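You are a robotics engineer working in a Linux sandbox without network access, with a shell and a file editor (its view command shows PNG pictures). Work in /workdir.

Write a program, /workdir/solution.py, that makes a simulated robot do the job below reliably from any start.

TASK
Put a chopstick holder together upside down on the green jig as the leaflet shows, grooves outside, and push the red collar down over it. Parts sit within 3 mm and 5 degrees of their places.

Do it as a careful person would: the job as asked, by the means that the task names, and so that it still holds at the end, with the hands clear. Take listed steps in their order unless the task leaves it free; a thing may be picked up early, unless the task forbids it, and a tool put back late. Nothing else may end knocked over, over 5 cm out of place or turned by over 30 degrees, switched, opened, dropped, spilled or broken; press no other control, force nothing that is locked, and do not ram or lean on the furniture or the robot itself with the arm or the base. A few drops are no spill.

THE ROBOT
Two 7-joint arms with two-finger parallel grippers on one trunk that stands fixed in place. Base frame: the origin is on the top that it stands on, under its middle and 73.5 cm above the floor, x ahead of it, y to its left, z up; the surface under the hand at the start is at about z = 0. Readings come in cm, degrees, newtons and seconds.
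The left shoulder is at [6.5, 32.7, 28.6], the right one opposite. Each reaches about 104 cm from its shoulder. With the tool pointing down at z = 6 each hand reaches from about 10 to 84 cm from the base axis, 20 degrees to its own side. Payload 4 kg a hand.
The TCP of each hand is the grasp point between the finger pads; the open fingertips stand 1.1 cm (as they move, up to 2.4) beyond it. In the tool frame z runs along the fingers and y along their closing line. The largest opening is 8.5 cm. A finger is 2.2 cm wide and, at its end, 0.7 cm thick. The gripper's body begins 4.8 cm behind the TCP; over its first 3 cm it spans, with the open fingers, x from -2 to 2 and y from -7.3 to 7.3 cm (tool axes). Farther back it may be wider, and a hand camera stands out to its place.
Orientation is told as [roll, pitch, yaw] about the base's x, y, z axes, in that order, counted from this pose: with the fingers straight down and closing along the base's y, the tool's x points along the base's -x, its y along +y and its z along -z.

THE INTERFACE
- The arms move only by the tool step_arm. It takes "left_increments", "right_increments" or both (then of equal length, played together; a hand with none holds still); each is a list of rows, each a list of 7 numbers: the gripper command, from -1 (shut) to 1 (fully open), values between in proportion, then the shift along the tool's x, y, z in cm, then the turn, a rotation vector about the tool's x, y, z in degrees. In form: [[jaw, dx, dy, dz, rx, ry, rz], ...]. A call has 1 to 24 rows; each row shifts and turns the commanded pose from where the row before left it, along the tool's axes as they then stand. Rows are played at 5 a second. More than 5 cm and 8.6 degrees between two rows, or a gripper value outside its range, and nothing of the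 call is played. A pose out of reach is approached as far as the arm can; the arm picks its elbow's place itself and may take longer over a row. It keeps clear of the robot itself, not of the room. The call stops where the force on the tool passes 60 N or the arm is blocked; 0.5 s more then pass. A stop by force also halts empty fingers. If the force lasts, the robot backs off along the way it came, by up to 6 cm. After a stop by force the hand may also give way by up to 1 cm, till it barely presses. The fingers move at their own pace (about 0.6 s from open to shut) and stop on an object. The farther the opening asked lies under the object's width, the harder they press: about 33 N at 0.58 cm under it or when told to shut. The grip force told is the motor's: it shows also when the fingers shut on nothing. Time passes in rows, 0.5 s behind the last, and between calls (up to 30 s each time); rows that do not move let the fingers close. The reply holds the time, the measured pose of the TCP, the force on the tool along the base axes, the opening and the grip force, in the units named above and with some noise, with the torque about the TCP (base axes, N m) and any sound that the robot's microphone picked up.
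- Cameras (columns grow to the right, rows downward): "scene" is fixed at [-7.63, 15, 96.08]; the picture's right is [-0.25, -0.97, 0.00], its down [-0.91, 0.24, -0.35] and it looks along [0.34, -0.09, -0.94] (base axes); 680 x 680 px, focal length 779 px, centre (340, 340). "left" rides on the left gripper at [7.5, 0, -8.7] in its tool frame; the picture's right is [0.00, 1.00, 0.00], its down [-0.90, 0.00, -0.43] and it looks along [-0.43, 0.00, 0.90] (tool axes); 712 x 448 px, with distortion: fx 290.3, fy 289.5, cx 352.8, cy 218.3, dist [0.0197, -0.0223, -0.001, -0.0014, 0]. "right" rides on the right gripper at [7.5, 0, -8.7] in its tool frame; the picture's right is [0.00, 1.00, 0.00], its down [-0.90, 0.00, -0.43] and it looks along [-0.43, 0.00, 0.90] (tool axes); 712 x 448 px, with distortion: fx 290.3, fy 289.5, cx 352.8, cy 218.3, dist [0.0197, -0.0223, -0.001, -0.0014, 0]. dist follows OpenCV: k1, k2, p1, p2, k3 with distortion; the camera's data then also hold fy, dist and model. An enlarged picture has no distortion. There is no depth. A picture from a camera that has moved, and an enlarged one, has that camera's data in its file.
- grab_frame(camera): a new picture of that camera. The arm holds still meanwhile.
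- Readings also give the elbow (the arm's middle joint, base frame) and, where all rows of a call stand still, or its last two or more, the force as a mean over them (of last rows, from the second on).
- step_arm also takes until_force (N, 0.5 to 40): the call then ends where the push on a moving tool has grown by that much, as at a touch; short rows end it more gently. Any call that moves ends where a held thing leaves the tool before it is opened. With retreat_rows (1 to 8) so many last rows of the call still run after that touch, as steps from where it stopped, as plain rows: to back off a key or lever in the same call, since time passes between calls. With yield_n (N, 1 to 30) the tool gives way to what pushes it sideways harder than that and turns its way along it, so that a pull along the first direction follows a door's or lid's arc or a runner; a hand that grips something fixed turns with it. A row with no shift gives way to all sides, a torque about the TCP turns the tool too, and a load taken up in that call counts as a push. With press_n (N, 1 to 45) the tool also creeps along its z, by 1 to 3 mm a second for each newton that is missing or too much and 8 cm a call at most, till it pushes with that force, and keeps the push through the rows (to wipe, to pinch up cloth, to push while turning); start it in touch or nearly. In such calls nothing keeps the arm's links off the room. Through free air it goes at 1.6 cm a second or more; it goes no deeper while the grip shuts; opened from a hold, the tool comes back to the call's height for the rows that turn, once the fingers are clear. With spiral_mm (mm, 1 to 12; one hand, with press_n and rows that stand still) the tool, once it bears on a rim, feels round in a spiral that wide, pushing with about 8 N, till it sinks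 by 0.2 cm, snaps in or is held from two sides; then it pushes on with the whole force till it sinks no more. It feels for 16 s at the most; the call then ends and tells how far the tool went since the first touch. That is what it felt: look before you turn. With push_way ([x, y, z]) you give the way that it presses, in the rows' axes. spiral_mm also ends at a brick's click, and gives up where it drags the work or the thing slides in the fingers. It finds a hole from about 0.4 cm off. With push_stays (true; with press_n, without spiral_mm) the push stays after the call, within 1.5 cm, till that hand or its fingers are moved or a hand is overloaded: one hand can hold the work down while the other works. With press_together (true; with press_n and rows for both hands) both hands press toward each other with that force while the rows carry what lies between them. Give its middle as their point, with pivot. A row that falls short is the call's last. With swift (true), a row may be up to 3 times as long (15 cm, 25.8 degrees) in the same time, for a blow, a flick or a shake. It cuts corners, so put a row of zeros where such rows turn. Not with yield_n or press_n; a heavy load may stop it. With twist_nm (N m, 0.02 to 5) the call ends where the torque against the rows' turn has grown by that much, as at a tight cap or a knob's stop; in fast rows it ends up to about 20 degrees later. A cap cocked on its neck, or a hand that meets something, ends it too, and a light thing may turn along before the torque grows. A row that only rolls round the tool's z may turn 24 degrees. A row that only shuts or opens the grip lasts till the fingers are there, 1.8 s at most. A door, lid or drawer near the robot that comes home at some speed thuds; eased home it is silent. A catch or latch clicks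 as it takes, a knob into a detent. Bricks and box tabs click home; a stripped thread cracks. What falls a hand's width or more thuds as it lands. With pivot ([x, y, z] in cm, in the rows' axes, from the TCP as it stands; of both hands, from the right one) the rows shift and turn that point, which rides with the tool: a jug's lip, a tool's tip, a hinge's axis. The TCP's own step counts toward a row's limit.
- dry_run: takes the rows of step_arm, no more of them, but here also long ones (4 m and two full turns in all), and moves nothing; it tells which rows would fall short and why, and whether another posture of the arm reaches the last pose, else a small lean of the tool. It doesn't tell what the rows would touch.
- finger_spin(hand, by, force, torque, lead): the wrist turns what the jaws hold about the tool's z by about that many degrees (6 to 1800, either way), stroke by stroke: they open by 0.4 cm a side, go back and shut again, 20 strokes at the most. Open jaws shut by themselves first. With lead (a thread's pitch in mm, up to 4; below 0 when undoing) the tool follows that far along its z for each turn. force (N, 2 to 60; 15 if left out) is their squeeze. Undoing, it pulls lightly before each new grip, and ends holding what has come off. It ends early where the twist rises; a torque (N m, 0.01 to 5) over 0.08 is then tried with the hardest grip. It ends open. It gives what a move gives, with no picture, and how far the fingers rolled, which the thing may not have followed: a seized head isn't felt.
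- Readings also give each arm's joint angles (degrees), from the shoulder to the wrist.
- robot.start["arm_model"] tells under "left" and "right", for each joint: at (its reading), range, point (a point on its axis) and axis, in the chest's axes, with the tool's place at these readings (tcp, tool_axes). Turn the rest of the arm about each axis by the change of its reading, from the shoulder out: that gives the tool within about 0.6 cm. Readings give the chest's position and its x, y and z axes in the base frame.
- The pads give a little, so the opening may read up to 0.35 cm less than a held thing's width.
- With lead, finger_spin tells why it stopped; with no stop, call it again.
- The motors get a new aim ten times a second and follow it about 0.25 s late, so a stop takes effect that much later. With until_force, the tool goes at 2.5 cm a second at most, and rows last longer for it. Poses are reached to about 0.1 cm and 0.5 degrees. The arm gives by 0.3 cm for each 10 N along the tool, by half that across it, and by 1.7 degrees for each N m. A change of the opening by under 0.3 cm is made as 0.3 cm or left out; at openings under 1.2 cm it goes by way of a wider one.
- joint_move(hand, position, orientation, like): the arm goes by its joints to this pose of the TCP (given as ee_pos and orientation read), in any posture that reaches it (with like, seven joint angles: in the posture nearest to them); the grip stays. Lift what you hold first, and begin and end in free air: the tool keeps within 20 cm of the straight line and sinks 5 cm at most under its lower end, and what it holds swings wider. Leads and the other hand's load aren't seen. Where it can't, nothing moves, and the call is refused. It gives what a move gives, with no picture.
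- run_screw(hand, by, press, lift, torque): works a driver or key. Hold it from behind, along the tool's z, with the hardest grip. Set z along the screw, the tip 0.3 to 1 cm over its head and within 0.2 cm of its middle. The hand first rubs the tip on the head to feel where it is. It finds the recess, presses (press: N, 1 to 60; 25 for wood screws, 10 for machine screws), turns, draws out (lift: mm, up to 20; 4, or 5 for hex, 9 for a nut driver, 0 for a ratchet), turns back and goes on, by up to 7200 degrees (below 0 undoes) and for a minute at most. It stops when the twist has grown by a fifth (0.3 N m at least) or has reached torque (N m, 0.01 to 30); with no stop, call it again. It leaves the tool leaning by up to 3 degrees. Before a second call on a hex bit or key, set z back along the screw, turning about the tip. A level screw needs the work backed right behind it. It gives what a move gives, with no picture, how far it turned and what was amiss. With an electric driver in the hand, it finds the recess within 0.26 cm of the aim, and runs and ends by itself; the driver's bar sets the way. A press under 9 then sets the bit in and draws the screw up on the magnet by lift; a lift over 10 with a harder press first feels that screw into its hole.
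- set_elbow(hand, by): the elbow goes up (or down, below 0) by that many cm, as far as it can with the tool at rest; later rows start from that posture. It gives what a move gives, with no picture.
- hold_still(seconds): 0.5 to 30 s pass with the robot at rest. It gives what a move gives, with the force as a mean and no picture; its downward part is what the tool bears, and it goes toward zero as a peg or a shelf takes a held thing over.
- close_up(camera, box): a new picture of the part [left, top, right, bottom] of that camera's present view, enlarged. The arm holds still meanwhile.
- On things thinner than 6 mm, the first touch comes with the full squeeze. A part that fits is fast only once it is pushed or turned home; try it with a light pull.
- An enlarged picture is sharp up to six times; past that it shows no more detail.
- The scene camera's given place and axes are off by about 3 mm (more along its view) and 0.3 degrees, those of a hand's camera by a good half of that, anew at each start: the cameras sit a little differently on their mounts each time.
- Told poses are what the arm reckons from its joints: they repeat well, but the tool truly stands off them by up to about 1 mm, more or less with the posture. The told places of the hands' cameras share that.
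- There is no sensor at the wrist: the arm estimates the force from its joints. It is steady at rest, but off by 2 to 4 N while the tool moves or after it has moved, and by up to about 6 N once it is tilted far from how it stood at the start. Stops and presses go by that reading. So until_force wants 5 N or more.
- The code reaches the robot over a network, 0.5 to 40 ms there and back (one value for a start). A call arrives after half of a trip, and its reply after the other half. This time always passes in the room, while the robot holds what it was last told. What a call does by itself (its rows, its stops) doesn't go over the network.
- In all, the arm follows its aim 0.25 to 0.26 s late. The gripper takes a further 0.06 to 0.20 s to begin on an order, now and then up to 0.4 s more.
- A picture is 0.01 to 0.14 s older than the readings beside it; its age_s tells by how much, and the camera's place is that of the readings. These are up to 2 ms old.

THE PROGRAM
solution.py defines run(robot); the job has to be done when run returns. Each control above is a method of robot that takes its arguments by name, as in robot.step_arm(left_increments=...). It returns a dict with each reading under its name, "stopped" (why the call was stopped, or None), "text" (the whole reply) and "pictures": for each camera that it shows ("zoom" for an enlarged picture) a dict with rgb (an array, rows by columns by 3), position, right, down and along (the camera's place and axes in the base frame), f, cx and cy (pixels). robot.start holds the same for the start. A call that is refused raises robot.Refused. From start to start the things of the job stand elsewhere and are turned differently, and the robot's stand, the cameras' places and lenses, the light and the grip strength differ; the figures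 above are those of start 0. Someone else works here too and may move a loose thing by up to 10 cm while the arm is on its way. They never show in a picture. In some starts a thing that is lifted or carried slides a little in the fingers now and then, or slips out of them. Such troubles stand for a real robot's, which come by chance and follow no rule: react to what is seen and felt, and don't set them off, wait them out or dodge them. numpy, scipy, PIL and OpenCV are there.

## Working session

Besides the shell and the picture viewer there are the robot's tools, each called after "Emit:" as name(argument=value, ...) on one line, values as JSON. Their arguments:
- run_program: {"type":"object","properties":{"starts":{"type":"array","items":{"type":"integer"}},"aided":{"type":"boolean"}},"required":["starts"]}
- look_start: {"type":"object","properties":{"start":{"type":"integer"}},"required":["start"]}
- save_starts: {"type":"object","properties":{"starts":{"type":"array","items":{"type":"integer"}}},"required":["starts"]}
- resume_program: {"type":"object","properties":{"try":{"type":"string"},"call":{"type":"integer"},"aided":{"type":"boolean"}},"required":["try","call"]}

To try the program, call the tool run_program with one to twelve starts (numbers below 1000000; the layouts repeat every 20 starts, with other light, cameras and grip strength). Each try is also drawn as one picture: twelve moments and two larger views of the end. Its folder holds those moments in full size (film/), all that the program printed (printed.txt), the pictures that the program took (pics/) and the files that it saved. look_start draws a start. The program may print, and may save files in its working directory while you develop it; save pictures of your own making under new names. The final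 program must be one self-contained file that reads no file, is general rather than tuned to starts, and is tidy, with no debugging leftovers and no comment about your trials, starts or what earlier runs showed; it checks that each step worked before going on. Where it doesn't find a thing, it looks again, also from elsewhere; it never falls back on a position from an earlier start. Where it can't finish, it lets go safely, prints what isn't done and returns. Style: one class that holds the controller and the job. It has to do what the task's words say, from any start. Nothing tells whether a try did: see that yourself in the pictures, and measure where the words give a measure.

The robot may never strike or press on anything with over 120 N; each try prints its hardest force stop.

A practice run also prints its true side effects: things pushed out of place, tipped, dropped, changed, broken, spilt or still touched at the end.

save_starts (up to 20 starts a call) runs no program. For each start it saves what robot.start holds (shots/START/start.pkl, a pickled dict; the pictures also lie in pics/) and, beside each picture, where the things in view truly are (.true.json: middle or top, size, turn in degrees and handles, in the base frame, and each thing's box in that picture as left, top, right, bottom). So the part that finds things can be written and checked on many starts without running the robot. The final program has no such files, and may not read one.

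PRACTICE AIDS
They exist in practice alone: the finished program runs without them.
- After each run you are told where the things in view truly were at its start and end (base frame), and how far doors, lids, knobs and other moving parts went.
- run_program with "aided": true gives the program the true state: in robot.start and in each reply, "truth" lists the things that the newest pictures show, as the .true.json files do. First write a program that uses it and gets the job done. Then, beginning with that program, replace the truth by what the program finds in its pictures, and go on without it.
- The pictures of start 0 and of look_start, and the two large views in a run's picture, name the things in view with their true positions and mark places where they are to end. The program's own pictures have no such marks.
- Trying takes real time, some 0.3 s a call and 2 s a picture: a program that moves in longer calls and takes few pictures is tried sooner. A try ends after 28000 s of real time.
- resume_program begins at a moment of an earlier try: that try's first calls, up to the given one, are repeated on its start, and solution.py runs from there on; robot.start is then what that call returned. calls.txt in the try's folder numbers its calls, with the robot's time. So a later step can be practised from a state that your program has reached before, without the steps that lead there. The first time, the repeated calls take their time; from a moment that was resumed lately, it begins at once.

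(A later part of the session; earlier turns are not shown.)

```bash
cd /workdir && wc -l src/*.py && cat src/1_geo.py src/2_vis.py
```

```text
  210 src/1_geo.py
  271 src/2_vis.py
  235 src/3_ctl.py
  471 src/4_job.py
   70 src/dev.py
   37 src/dev_collect.py
   23 src/dev_deep.py
   17 src/dev_drop.py
   23 src/dev_falls.py
   18 src/dev_fallset.py
    8 src/dev_room.py
 1383 total
"""Puts a chopstick holder together on its jig and pushes the collar down over it.

Lengths are in cm and angles in degrees. A pose is a 4 x 4 matrix. Things are found by
laying edge models of them over the pictures of the two hand cameras.
"""
from contextlib import suppress
from itertools import product
from types import SimpleNamespace as Record

import cv2
import numpy as np
from numpy.linalg import inv, norm
from scipy.ndimage import grey_closing, grey_opening, uniform_filter
from scipy.spatial import ConvexHull
from scipy.spatial.distance import cdist
from scipy.spatial.transform import Rotation


# ---------------------------------------------------------------------------- geometry

def shift(x=0.0, y=0.0, z=0.0):
    pose = np.eye(4)
    pose[:3, 3] = x, y, z
    return pose


def turn(x=0.0, y=0.0, z=0.0):
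    """The turn with this rotation vector."""
    pose = np.eye(4)
    pose[:3, :3] = cv2.Rodrigues(np.radians([x, y, z]))[0]
    return pose


def nudge(vector):
    return shift(*vector[:3]) @ turn(*vector[3:])


def offset(start, end):
    """The shift and the rotation vector that lead from one pose to another, in the axes of the first."""
    step = inv(start) @ end
    return np.r_[step[:3, 3], Rotation.from_matrix(step[:3, :3]).as_rotvec(degrees=True)]


def carry(pose, points):
    return np.asarray(points) @ pose[:3, :3].T + pose[:3, 3]


def raised(pose, height):
    return shift(z=max(0.0, height - pose[2, 3])) @ pose


def square(half, z):
    return np.array([[half, half, z], [-half, half, z], [-half, -half, z], [half, -half, z]], float)


def box(xs, ys, zs):
    return np.array(list(product(xs, ys, zs)), float)


def block(*sizes):
    """Points all through a block that stands on the table, from half its length, half its width and its height."""
    xs, ys = (np.linspace(-half, half, round(4 * half) + 1) for half in sizes[:2])
    return box(xs, ys, np.linspace(0, sizes[2], int(sizes[2] / 2) + 2))


def ring(corners):
    return list(zip(corners, np.roll(corners, -1, axis=0)))


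def solid(*corners):
    """The bounding planes of a convex body."""
    return np.unique(ConvexHull(np.vstack(corners)).equations.round(6), axis=0)


def walls(*squares):
    """The four convex walls of a square frame whose cross-section runs through these squares."""
    return [solid(*[corners[[i, (i + 1) % 4]] for corners in squares]) for i in range(4)]


def placed(solids, pose):
    back = inv(pose)
    return [planes @ back for planes in solids]


def hidden(points, eye, solids):
    """Which points have one of the solids between them and the eye."""
    covered = np.zeros(len(points), bool)
    for planes in solids:
        height = points @ planes[:, :3].T + planes[:, 3] + 0.01
        slope = (eye - points) @ planes[:, :3].T
        cut = -height / np.where(abs(slope) < 1e-9, 1e-9, slope)
        covered |= np.where(slope < 0, cut, 0).max(1).clip(0) < np.where(slope < 0, 1, cut).min(1)
    return covered


def clearance(points, solids):
    return min((points @ planes[:, :3].T + planes[:, 3]).max(1).min() for planes in solids)


def sampled(edges, spacing, least):
    """Points along the edges with their directions, weighted so that a long edge does not outvote the rest."""
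    points, directions, weights = [], [], []
    for a, b in edges:
        length = norm(b - a)
        count = max(least, round(length / spacing))
        points += [a + (b - a) * (i + 0.5) / count for i in range(count)]
        directions += [(b - a) / length] * count
        weights += [np.sqrt(min(length, 3.0) / count)] * count
    return Record(points=np.array(points), directions=np.array(directions), weights=np.array(weights))


POINT = sampled([box([0], [0], (-0.1, 0.1))], 1, 1)


def shape(name, edges, outline, faces, tint, solids, middle, width=None, foot=None, skin=None):
    """A thing's model: all its edges for measuring; its plainest edges, lines on its faces and its tint for finding it.

    A tint is log(red / green) and log(green / blue), less those of the table; it is given for cool and for warm light.
    """
    return Record(name=name, edges=sampled(edges, 0.35, 3), outline=sampled(outline, 1.4, 1), faces=sampled(faces, 3.5, 1),
                  skin=sampled(skin or faces, 2, 1), tint=np.array(tint), solids=solids, middle=shift(z=middle), width=width, foot=foot, grooved=bool(foot))


# ---------------------------------------------------------------------------- the things

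BOARD_TOP, RIM_TOP, CORE_TOP, PIN_TOP = 1.8, 3.8, 11.7, 12.7
FLOOR_THICKNESS, COLLAR_THICKNESS = 0.5, 1.6
SIDE_LENGTH, SIDE_LEAN, SEAT_RADIUS = 11.8, 2.87, 3.22
SIDE_TOP = BOARD_TOP + SIDE_LENGTH
COLLAR_SEAT = 9.6


def jig_shape():
    """Origin on the table under the pin."""
    core, foot = square(2.425, CORE_TOP), square(2.925, BOARD_TOP)
    rim, base, mouth = square(5.175, RIM_TOP), square(5.175, BOARD_TOP), square(3.74, RIM_TOP)
    edges = ring(core) + ring(rim) + ring(base) + ring(mouth) + list(zip(core, foot)) + list(zip(rim, base))
    solids = [solid(core, foot)] + walls(rim, base, mouth, square(3.48, 3.53), square(3.57, BOARD_TOP))
    return shape('jig', edges, ring(core) + ring(rim) + ring(square(8, BOARD_TOP)), ring(square(4.4, RIM_TOP)),
                 ((-0.4, 0.02), (-0.2, 0.15)), solids, 6)


def floor_shape():
    """Origin in the middle of its underside."""
    top, bottom = square(2.36, FLOOR_THICKNESS), square(2.38, 0)
    hole = np.array([carry(turn(z=angle), [0.55, 0, FLOOR_THICKNESS]) for angle in range(0, 360, 45)])
    return shape('floor', ring(top) + ring(bottom) + ring(hole), ring(top) + ring(hole[::2]), ring(square(1.4, 0.5)),
                 ((-0.1, 0.03), (0.15, 0.25)), [solid(top, bottom)], FLOOR_THICKNESS / 2, width=4.8)


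def side_shape(name, foot, top, notch, notch_bottom, tint):
    """Origin in the middle of its foot, x out of the grooved face, z towards the notched end."""
    deep = SIDE_LENGTH - 0.88
    half = [(foot - 0.8, 0), (foot, 0), (top, SIDE_LENGTH), (notch, SIDE_LENGTH), (notch_bottom, deep)]
    line = np.array([(0, y, z) for y, z in half] + [(0, -y, z) for y, z in half[::-1]], float)
    front, back = line + (0.3, 0, 0), line - (0.3, 0, 0)
    edges = ring(front)[:-1] + ring(back)[:-1] + list(zip(front, back))[1:-1]
    faces = [box([0], [y], (3.5, 10.5)) for y in (0.9 - top, 0, top - 0.9)]
    solids = [solid(front[part], back[part]) for part in ([1, 4, 5, 8], [1, 2, 3, 4], [5, 6, 7, 8])]
    return shape(name, edges, ring(front)[1:-2] + ring(back)[1:-2], faces, tint, solids, SIDE_LENGTH / 2, 0.6, 2 * foot,
                 [box([0], [y], (0, 11.6)) for y in (0.6 - top, 0, top - 0.6)])


def collar_shape():
    """Origin in the middle of its underside, x along the handles."""
    half = [(4.48, -4.48), (4.48, -1.1), (7.78, -1.1), (7.78, 1.1), (4.48, 1.1), (4.48, 4.48)]
    bottom = np.array([(x, y, 0) for x, y in half] + [(-x, -y, 0) for x, y in half], float)
    top = bottom + (0, 0, COLLAR_THICKNESS)
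    bore, throat, mouth = square(3.03, COLLAR_THICKNESS), square(3.08, 0.44), square(3.44, 0)
    edges = ring(top) + ring(bottom) + ring(bore) + ring(throat) + ring(mouth)
    solids = walls(square(4.48, 0), square(4.48, COLLAR_THICKNESS), bore, throat, mouth)
    solids += [solid(top[part], bottom[part]) for part in (slice(1, 5), slice(7, 11))]
    faces = ring(square(3.75, COLLAR_THICKNESS)) + [box((4.5 * sign, 7.5 * sign), [0], [COLLAR_THICKNESS]) for sign in (1, -1)]
    return shape('collar', edges, ring(top) + ring(bore), faces, ((0.5, 0.05), (0.75, 0.2)), solids, COLLAR_THICKNESS / 2, width=2.2)


JIG, FLOOR, COLLAR = jig_shape(), floor_shape(), collar_shape()
NARROW = side_shape('narrow side', 2.92, 2.33, 1.31, 0.93, ((0.03, 0.13), (0.21, 0.3)))
WIDE = side_shape('wide side', 3.52, 2.92, 1.63, 1.215, ((0.25, 0.41), (0.43, 0.57)))

# What the parts are laid out on: a stretch of rack under each side and a pedestal under the floor.
RACK, PEDESTAL = [block(3, 5.5, 1.2), block(1.55, 5.3, 3.4)], [block(1.1, 1.1, 1.6)]
STANDS = {FLOOR.name: (1.6, PEDESTAL), NARROW.name: (1.2, RACK), WIDE.name: (1.2, RACK), COLLAR.name: (0, [])}


# ---------------------------------------------------------------------------- the hand

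DOWN = turn(y=180)
FULL_GAP = 8.5


def fingertip(gap):
    """How far the fingertips stand beyond the TCP at this opening."""
    return 5.384 * np.sqrt(1 - ((gap / 2 - 0.5) / 5.715) ** 2) - 2.963


def finger_solids(gap):
    """The two fingers and the palm, in the tool's frame."""
    tip, inner = fingertip(gap), gap / 2
    solids = [solid(box((-3.8, 3.8), (-4.3, 4.3), (-7.5, -30)))]
    for sign in (1, -1):
        pad = box((-1.15, 1.15), (sign * inner, sign * (inner + 0.8)), (tip, tip - 4))
        link = box((-1.4, 1.4), (sign * (inner + 0.5), sign * (inner + 1.9)), (tip - 2.2, tip - 4))
        knuckle = box((-2, 2), (sign * 0.8, sign * (inner / 2 + 5.2)), (-5, -8))
        solids += [solid(pad, link), solid(link[1::2], knuckle)]
    return solids


CAMERA_BODY = solid(box((3, 10.5), (-3, 3), (-7, -15)))
MAST_AND_ARM_FEET = [block(5.7, 4, 12) + (1.7, 0, 0), block(4.5, 4.5, 32) + (6, 33, 0), block(4.5, 4.5, 32) + (6, -33, 0)]


# ---------------------------------------------------------------------------- vision

def make_view(picture, hand, screens):
    """A picture made ready for measuring; screens are the solids that ride with its camera."""
    rgb, focal = picture['rgb'], picture['f']
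    matrix = np.array([[focal, 0, picture['cx'] - 0.5], [0, picture.get('fy', focal), picture['cy'] - 0.5], [0, 0, 1]])
    if picture.get('dist') is not None:
        maps = cv2.initUndistortRectifyMap(matrix, np.asarray(picture['dist']), None, matrix, rgb.shape[1::-1], cv2.CV_32F)
        rgb = cv2.remap(rgb, *maps, cv2.INTER_CUBIC, borderMode=cv2.BORDER_REPLICATE)
    told = shift(*picture['position'])
    told[:3, :3] = Rotation.from_matrix(np.c_[picture['right'], picture['down'], picture['along']]).as_matrix()
    image = cv2.GaussianBlur(16 * np.sqrt(rgb.astype(np.float32) + 4), (0, 0), 0.9)
    dx, dy = (cv2.Sobel(image, cv2.CV_32F, i, 1 - i) / 8 for i in (1, 0))
    strongest = np.hypot(dx, dy).argmax(2)[..., None]
    dx, dy = (np.take_along_axis(d, strongest, 2)[..., 0] for d in (dx, dy))
    view = Record(hand=hand, image=image, dx=dx, dy=dy, grain=max(0.3, np.percentile(np.hypot(dx, dy), 35)),
                  matrix=matrix, told=told, eye=told, screens=screens, nearness={}, interest=np.ones_like(dx))
    view.blind = blind_spots(view)
    return view


def project(view, points, eye=None):
    image = carry(inv(view.eye if eye is None else eye), points) @ view.matrix.T
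    return image[:, :2] / image[:, 2:].clip(0.1)


def in_sight(view, points, screens):
    pixels = project(view, points)
    inside = (pixels > 4).all(1) & (pixels < np.array(view.image.shape[1::-1]) - 5).all(1)
    return inside & ~hidden(points, view.eye[:3, 3], view.screens + screens)


def blind_spots(view):
    """The pixels that show the camera's own hand, and the picture's border."""
    height, width = view.dx.shape
    grid = np.stack(np.meshgrid(np.arange(2, width, 4), np.arange(2, height, 4), 1), -1)
    rays = carry(view.eye, 30 * grid.reshape(-1, 3) @ inv(view.matrix).T)
    blind = np.uint8(hidden(rays, view.eye[:3, 3], view.screens)).reshape(grid.shape[:2])
    blind = cv2.resize(blind, (width, height), interpolation=cv2.INTER_NEAREST) > 0
    blind[[0, -1]] = blind[:, [0, -1]] = True
    return blind


def nearness(view, reach):
    """For eight edge directions, how much nearer than by chance each pixel lies to such an edge."""
    if reach not in view.nearness:
        edges = cv2.Canny(*[(d * 32).astype(np.int16) for d in (view.dx, view.dy)],
                          2.5 * 32 * view.grain, 4 * 32 * view.grain, L2gradient=True) > 0
        heading = np.arctan2(view.dx, -view.dy) * 8 / np.pi
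        maps = []
        for k in range(8):
            alike = edges & (abs((heading - k + 4) % 8 - 4) < 0.9)
            near = (1 - cv2.distanceTransform(np.uint8(~alike), cv2.DIST_L2, 3) / reach).clip(0)
            maps.append(near - cv2.blur(near, (8 * reach + 1,) * 2))
        view.nearness[reach] = np.where(view.blind, np.nan, maps).astype(np.float16)
    return view.nearness[reach]


def changes(earlier, view):
    """How plainly each pixel of a view differs from an earlier view from the same place, from 0 to 1."""
    warp = view.matrix @ view.told[:3, :3].T @ earlier.told[:3, :3] @ inv(earlier.matrix)
    ratio = np.log(view.image / cv2.warpPerspective(earlier.image, warp, view.dx.shape[::-1], borderMode=cv2.BORDER_REPLICATE))
    ratio = cv2.GaussianBlur(ratio - np.median(ratio, axis=(0, 1)), (0, 0), 1)
    return grey_closing(grey_opening(abs(ratio).max(2) / 0.03 - 0.5, 3), 7).clip(0, 1)


def likeness(view, tint):
    """How like a tint each pixel of a wide view is, weighted by the view's interest; in the same form as nearness."""
    chroma = -2 * np.diff(np.log(cv2.GaussianBlur(view.image, (0, 0), 1).clip(1)))
    chroma -= np.median(chroma[:200, 150:-150], axis=(0, 1))
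    cool, span = tint[0], tint[1] - tint[0]
    nearest = cool + ((chroma - cool) @ span / (span @ span)).clip(0, 1)[..., None] * span
    like = np.exp(-(norm(chroma - nearest, axis=2) / (0.04 + 0.25 * norm(cool))) ** 2)
    return np.broadcast_to(np.where(view.blind, np.nan, np.float32(like * view.interest)), (8, *like.shape))


def rate(views, charts, marks, poses, shown=None):
    """The mean of each view's chart under the marks of a model, for each of many poses."""
    total, count = np.zeros(len(poses)), np.zeros(len(poses))
    for i, (view, chart) in enumerate(zip(views, charts)):
        keep = slice(None) if shown is None else shown[i]
        points, directions = np.float32(marks.points[keep].T), np.float32(marks.directions[keep].T)
        weights, camera = np.float32(marks.weights[keep] ** 2), view.matrix @ inv(view.eye)[:3]
        for first in range(0, len(poses), 2000):
            batch = slice(first, first + 2000)
            rows = np.float32(camera @ poses[batch]).transpose(1, 0, 2)
            x, y, z = rows[..., :3] @ points + rows[..., 3:]
            dx, dy, dz = rows[..., :3] @ directions
            x, y = x / z.clip(0.1), y / z.clip(0.1)
            heading = np.int32(np.arctan2(dy - y * dz, dx - x * dz) * np.float32(8 / np.pi) + 8.5) & 7
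            row, column = np.int32(y + 0.5).clip(0, chart.shape[1] - 1), np.int32(x + 0.5).clip(0, chart.shape[2] - 1)
            value = np.float32(chart[heading, row, column])
            total[batch] += np.nan_to_num(value) @ weights
            count[batch] += ~np.isnan(value) @ weights
    return total / (count + 0.1 * count.max() + 1e-9)


def nearest_edges(view, pixels, normals, reach):
    """The way from each pixel along its normal to the picture's likeliest edge, and whether there is one."""
    steps = np.arange(-reach - 1.5, reach + 1.6, 0.5)
    profile = 0
    for aside in (-2, 0, 2):
        spots = pixels[:, None] + steps[:, None] * normals[:, None] + aside * (normals[:, None, ::-1] * (1, -1))
        profile = profile + cv2.remap(view.image, np.float32(spots), None, cv2.INTER_LINEAR, borderMode=cv2.BORDER_REPLICATE)
    slope = abs(profile[:, 2:] - profile[:, :-2]).max(2) / 3
    before, peak, after, steps = slope[:, :-2], slope[:, 1:-1], slope[:, 2:], steps[2:-2]
    merit = (peak > before) * (peak >= after) * (peak > 2.5 * view.grain) * peak.clip(0, 8) * np.exp(-(steps / reach) ** 2)
    best = np.arange(len(pixels)), merit.argmax(1)
    between = 0.25 * (after - before)[best] / (2 * peak - before - after)[best].clip(1e-6)
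    return steps[best[1]] + between.clip(-0.25, 0.25), merit.max(1) > 0


def refine(views, thing, pose, pivot, slack, screens=(), lens_slack=()):
    """Lays a model's edges on those of the views.

    The pose may give by about slack, in the axes of the pivot; with lens_slack the camera's mount may give too.
    The result holds the pose, the change of the mount, the pixels that match and their share of those in sight.
    """
    marks, slack = thing.edges, np.r_[slack, lens_slack]
    rest, change = inv(pivot) @ pose, np.zeros(len(slack))

    def unpack(vector):
        return pivot @ nudge(vector[:6]) @ rest, nudge(vector[6:]) if len(lens_slack) else np.eye(4)

    def misfit(vector):
        where, lens = unpack(vector)
        points = carry(where, marks.points)
        return np.concatenate([((project(view, points[which], view.eye @ lens) - spots) * normals).sum(1)
                               for view, which, spots, normals in matches])

    for reach in (6, 4, 3, 2):
        pose, lens = unpack(change)
        points, ahead = carry(pose, marks.points), carry(pose, marks.points + 0.01 * marks.directions)
        matches, shown = [], 0
        for view in views:
            which = np.flatnonzero(in_sight(view, points, list(screens) + placed(thing.solids, pose)))
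            if len(which):
                pixels = project(view, points[which], view.eye @ lens)
                along = project(view, ahead[which], view.eye @ lens) - pixels
                normals = along[:, ::-1] * (1, -1) / norm(along, axis=1, keepdims=True).clip(1e-9)
                way, found = nearest_edges(view, pixels, normals, reach)
                matches.append((view, which[found], (pixels + way[:, None] * normals)[found], normals[found]))
                shown += len(which)
        if shown < 20:
            return Record(pose=pose, lens=lens, share=0.0, seen=0.0)
        weights = np.concatenate([marks.weights[which] for _, which, _, _ in matches])
        for _ in range(3):
            error = misfit(change)
            slopes = np.array([(misfit(change + 1e-3 * unit) - error) / 1e-3 for unit in np.eye(len(change))]).T
            trust = weights / np.sqrt(1 + (error / (0.4 * reach)) ** 2)
            change = change - np.linalg.lstsq(np.r_[slopes * trust[:, None], np.diag(1 / slack)],
                                              np.r_[error * trust, change / slack], rcond=None)[0]
    pose, lens = unpack(change)
    return Record(pose=pose, lens=lens, share=np.sum(abs(misfit(change)) < 1.2) / shown, seen=shown / len(points) / len(views))


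def climb(score, pose, pivot, spread, count):
    """The change of a pose, within the spread in the pivot's axes, that scores best.

    Random changes are tried in ever narrower rounds, each about the best of the round before.
    """
    random, best = np.random.default_rng(0), np.zeros((1, 6))
    for scale in 1, 0.4, 0.2, 0.1:
        parents = np.r_[best, np.zeros((1, 6))]
        trials = np.r_[parents, random.choice(parents, count) + scale * random.uniform(-1, 1, (count, 6)) * spread]
        steps = np.tile(np.eye(4), (len(trials), 1, 1))
        steps[:, :3, :3] = Rotation.from_rotvec(trials[:, 3:], degrees=True).as_matrix()
        steps[:, :3, 3] = trials[:, :3]
        best = trials[score(pivot @ steps @ inv(pivot) @ pose).argsort()[-20:]]
    return nudge(best[-1])


def match(views, thing, pose, pivot, spread, screens=(), count=3000):
    """Measures a thing that is within the spread (in the pivot's axes) of a pose."""
    points = carry(pose, thing.edges.points)
    shown = [in_sight(view, points, list(screens) + placed(thing.solids, pose)) for view in views]
    charts = [nearness(view, 7) for view in views]
    moved = pivot @ climb(lambda poses: rate(views, charts, thing.edges, poses, shown), pose, pivot, spread, count)
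    return refine(views, thing, moved @ inv(pivot) @ pose, moved, spread, screens)


def groove_contrast(views, side, pose):
    """How dark the darkest thin line across the face is that x points out of; None if that face is not seen."""
    grid = carry(pose, box([0.3], np.linspace(-1.8, 1.8, 13), np.arange(6, 10.3, 0.05)))
    contrasts = []
    for view in views:
        sight = view.eye[:3, 3] - pose[:3, 3]
        if sight @ pose[:3, 0] > 0.12 * norm(sight) and in_sight(view, grid, []).mean() > 0.8:
            spots = np.float32(project(view, grid)).reshape(13, -1, 2)
            profile = np.median(cv2.remap(view.image, spots, None, cv2.INTER_LINEAR).sum(2), axis=0).clip(1)
            contrasts.append((1 - profile / grey_closing(profile, 25)).max())
    return max(contrasts, default=None)


def rated(fit, views, tints, thing):
    """A fit with its thing, its middle and its merit, which counts edges, tint and how much of it is in sight."""
    fit.merit = fit.share * np.sqrt(rate(views, tints, thing.faces, fit.pose[None])[0]) * min(1, fit.seen / 0.36)
    fit.thing, fit.middle = thing, (fit.pose @ thing.middle)[:3, 3]
    return fit


def distinct(fits):
    """The fits, best first, without those that lie on a better one."""
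    fits = sorted(fits, key=lambda fit: -fit.merit)
    return [fit for i, fit in enumerate(fits) if all(norm(fit.middle - better.middle) > 3 for better in fits[:i])]


def search(views, thing, attitudes, spread, screens=()):
    """Likely poses of a thing anywhere on the table, best first. Attitudes are the ways it may rest at the origin."""
    spots = box(np.arange(-4, 58, 0.6), np.arange(-46, 64, 0.6), [0])
    tints, edges = [likeness(view, thing.tint) for view in views], [nearness(view, 4) for view in views]
    places, poses, scores = {}, [], []
    for attitude in attitudes:
        height = round((attitude @ thing.middle)[2, 3])
        trials = np.tile(attitude, (len(spots), 1, 1))
        trials[:, :3, 3] += spots
        if height not in places:
            places[height] = rate(views, tints, thing.faces, trials).argsort()[-4000:]
        trials = trials[places[height]]
        score = np.sqrt(rate(views, tints, thing.faces, trials)) * rate(views, edges, thing.outline, trials)
        likely = score.argsort()[-500:]
        poses.append(trials[likely])
        scores.append(score[likely])
    poses, scores = np.vstack(poses), np.concatenate(scores)
    middles, found = (poses @ thing.middle)[:, :3, 3], []
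    for _ in range(7):
        best = scores.argmax()
        scores[norm(middles - middles[best], axis=1) < 2] = -1
        found.append(rated(match(views, thing, poses[best], shift(*middles[best]), spread, screens, 400), views, tints, thing))
    return distinct(found)


def hunt(views, thing, screens):
    """Likely poses of a thing that may have fallen any way up, tried about the places where its tint shows most."""
    tints, edges = [likeness(view, thing.tint) for view in views], [nearness(view, 7) for view in views]
    axes = np.arange(-4, 64), np.arange(-46, 64), np.arange(0.3, 11)
    spots = np.tile(np.eye(4), (len(box(*axes)), 1, 1))
    spots[:, :3, 3] = box(*axes)
    votes = rate(views, tints, POINT, spots).reshape([len(axis) for axis in axes])
    votes = uniform_filter(votes ** 3, 3, mode='constant').ravel()

    def score(poses):
        lowest = (poses[:, 2, :3] @ thing.outline.points.T).min(1) + poses[:, 2, 3]
        return rate(views, tints, thing.skin, poses) * (0.3 + rate(views, edges, thing.outline, poses)) * (lowest > -0.6)

    found = []
    for _ in range(8):
        spot = spots[votes.argmax()]
        centre = spot @ climb(score, spot @ inv(thing.middle), spot, (4, 4, 3, 110, 110, 110), 15000)
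        for pose in centre @ inv(thing.middle), centre @ turn(x=180) @ inv(thing.middle):
            if thing.grooved or pose[2, 2] >= 0:
                found.append(rated(match(views, thing, pose, centre, (0.8, 0.8, 0.8, 8, 8, 8), screens, 800), views, tints, thing))
        if max(fit.merit for fit in found) > 0.72:
            break
        votes[cdist(spots[:, :3, 3], [spot[:3, 3], *carry(pose, thing.skin.points)]).min(1) < 2.5] = 0
    return found


def calibrate(views, jig, screens=()):
    """Measures the jig and the camera's true mount together, from views all round it."""
    singles = [match([view], JIG, jig, jig, (0.9, 0.9, 0.4, 0.1, 0.1, 3), screens).pose for view in views]
    equations = np.vstack([np.c_[-view.eye[:3, :3], np.eye(3, 2)] for view in views])
    *mount, x, y = np.linalg.lstsq(equations, np.concatenate([pose[:3, 3] for pose in singles]), rcond=None)[0]
    jig = shift(x, y) @ turn(z=np.median([offset(np.eye(4), pose)[5] for pose in singles]))
    for view in views:
        view.eye = view.eye @ shift(*mount)
    fit = refine(views, JIG, jig, jig, (1, 1, 0.02, 0.1, 0.1, 3), screens, lens_slack=np.full(6, 0.3))
    fit.lens = inv(views[0].told) @ views[0].eye @ fit.lens
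    return fit
```

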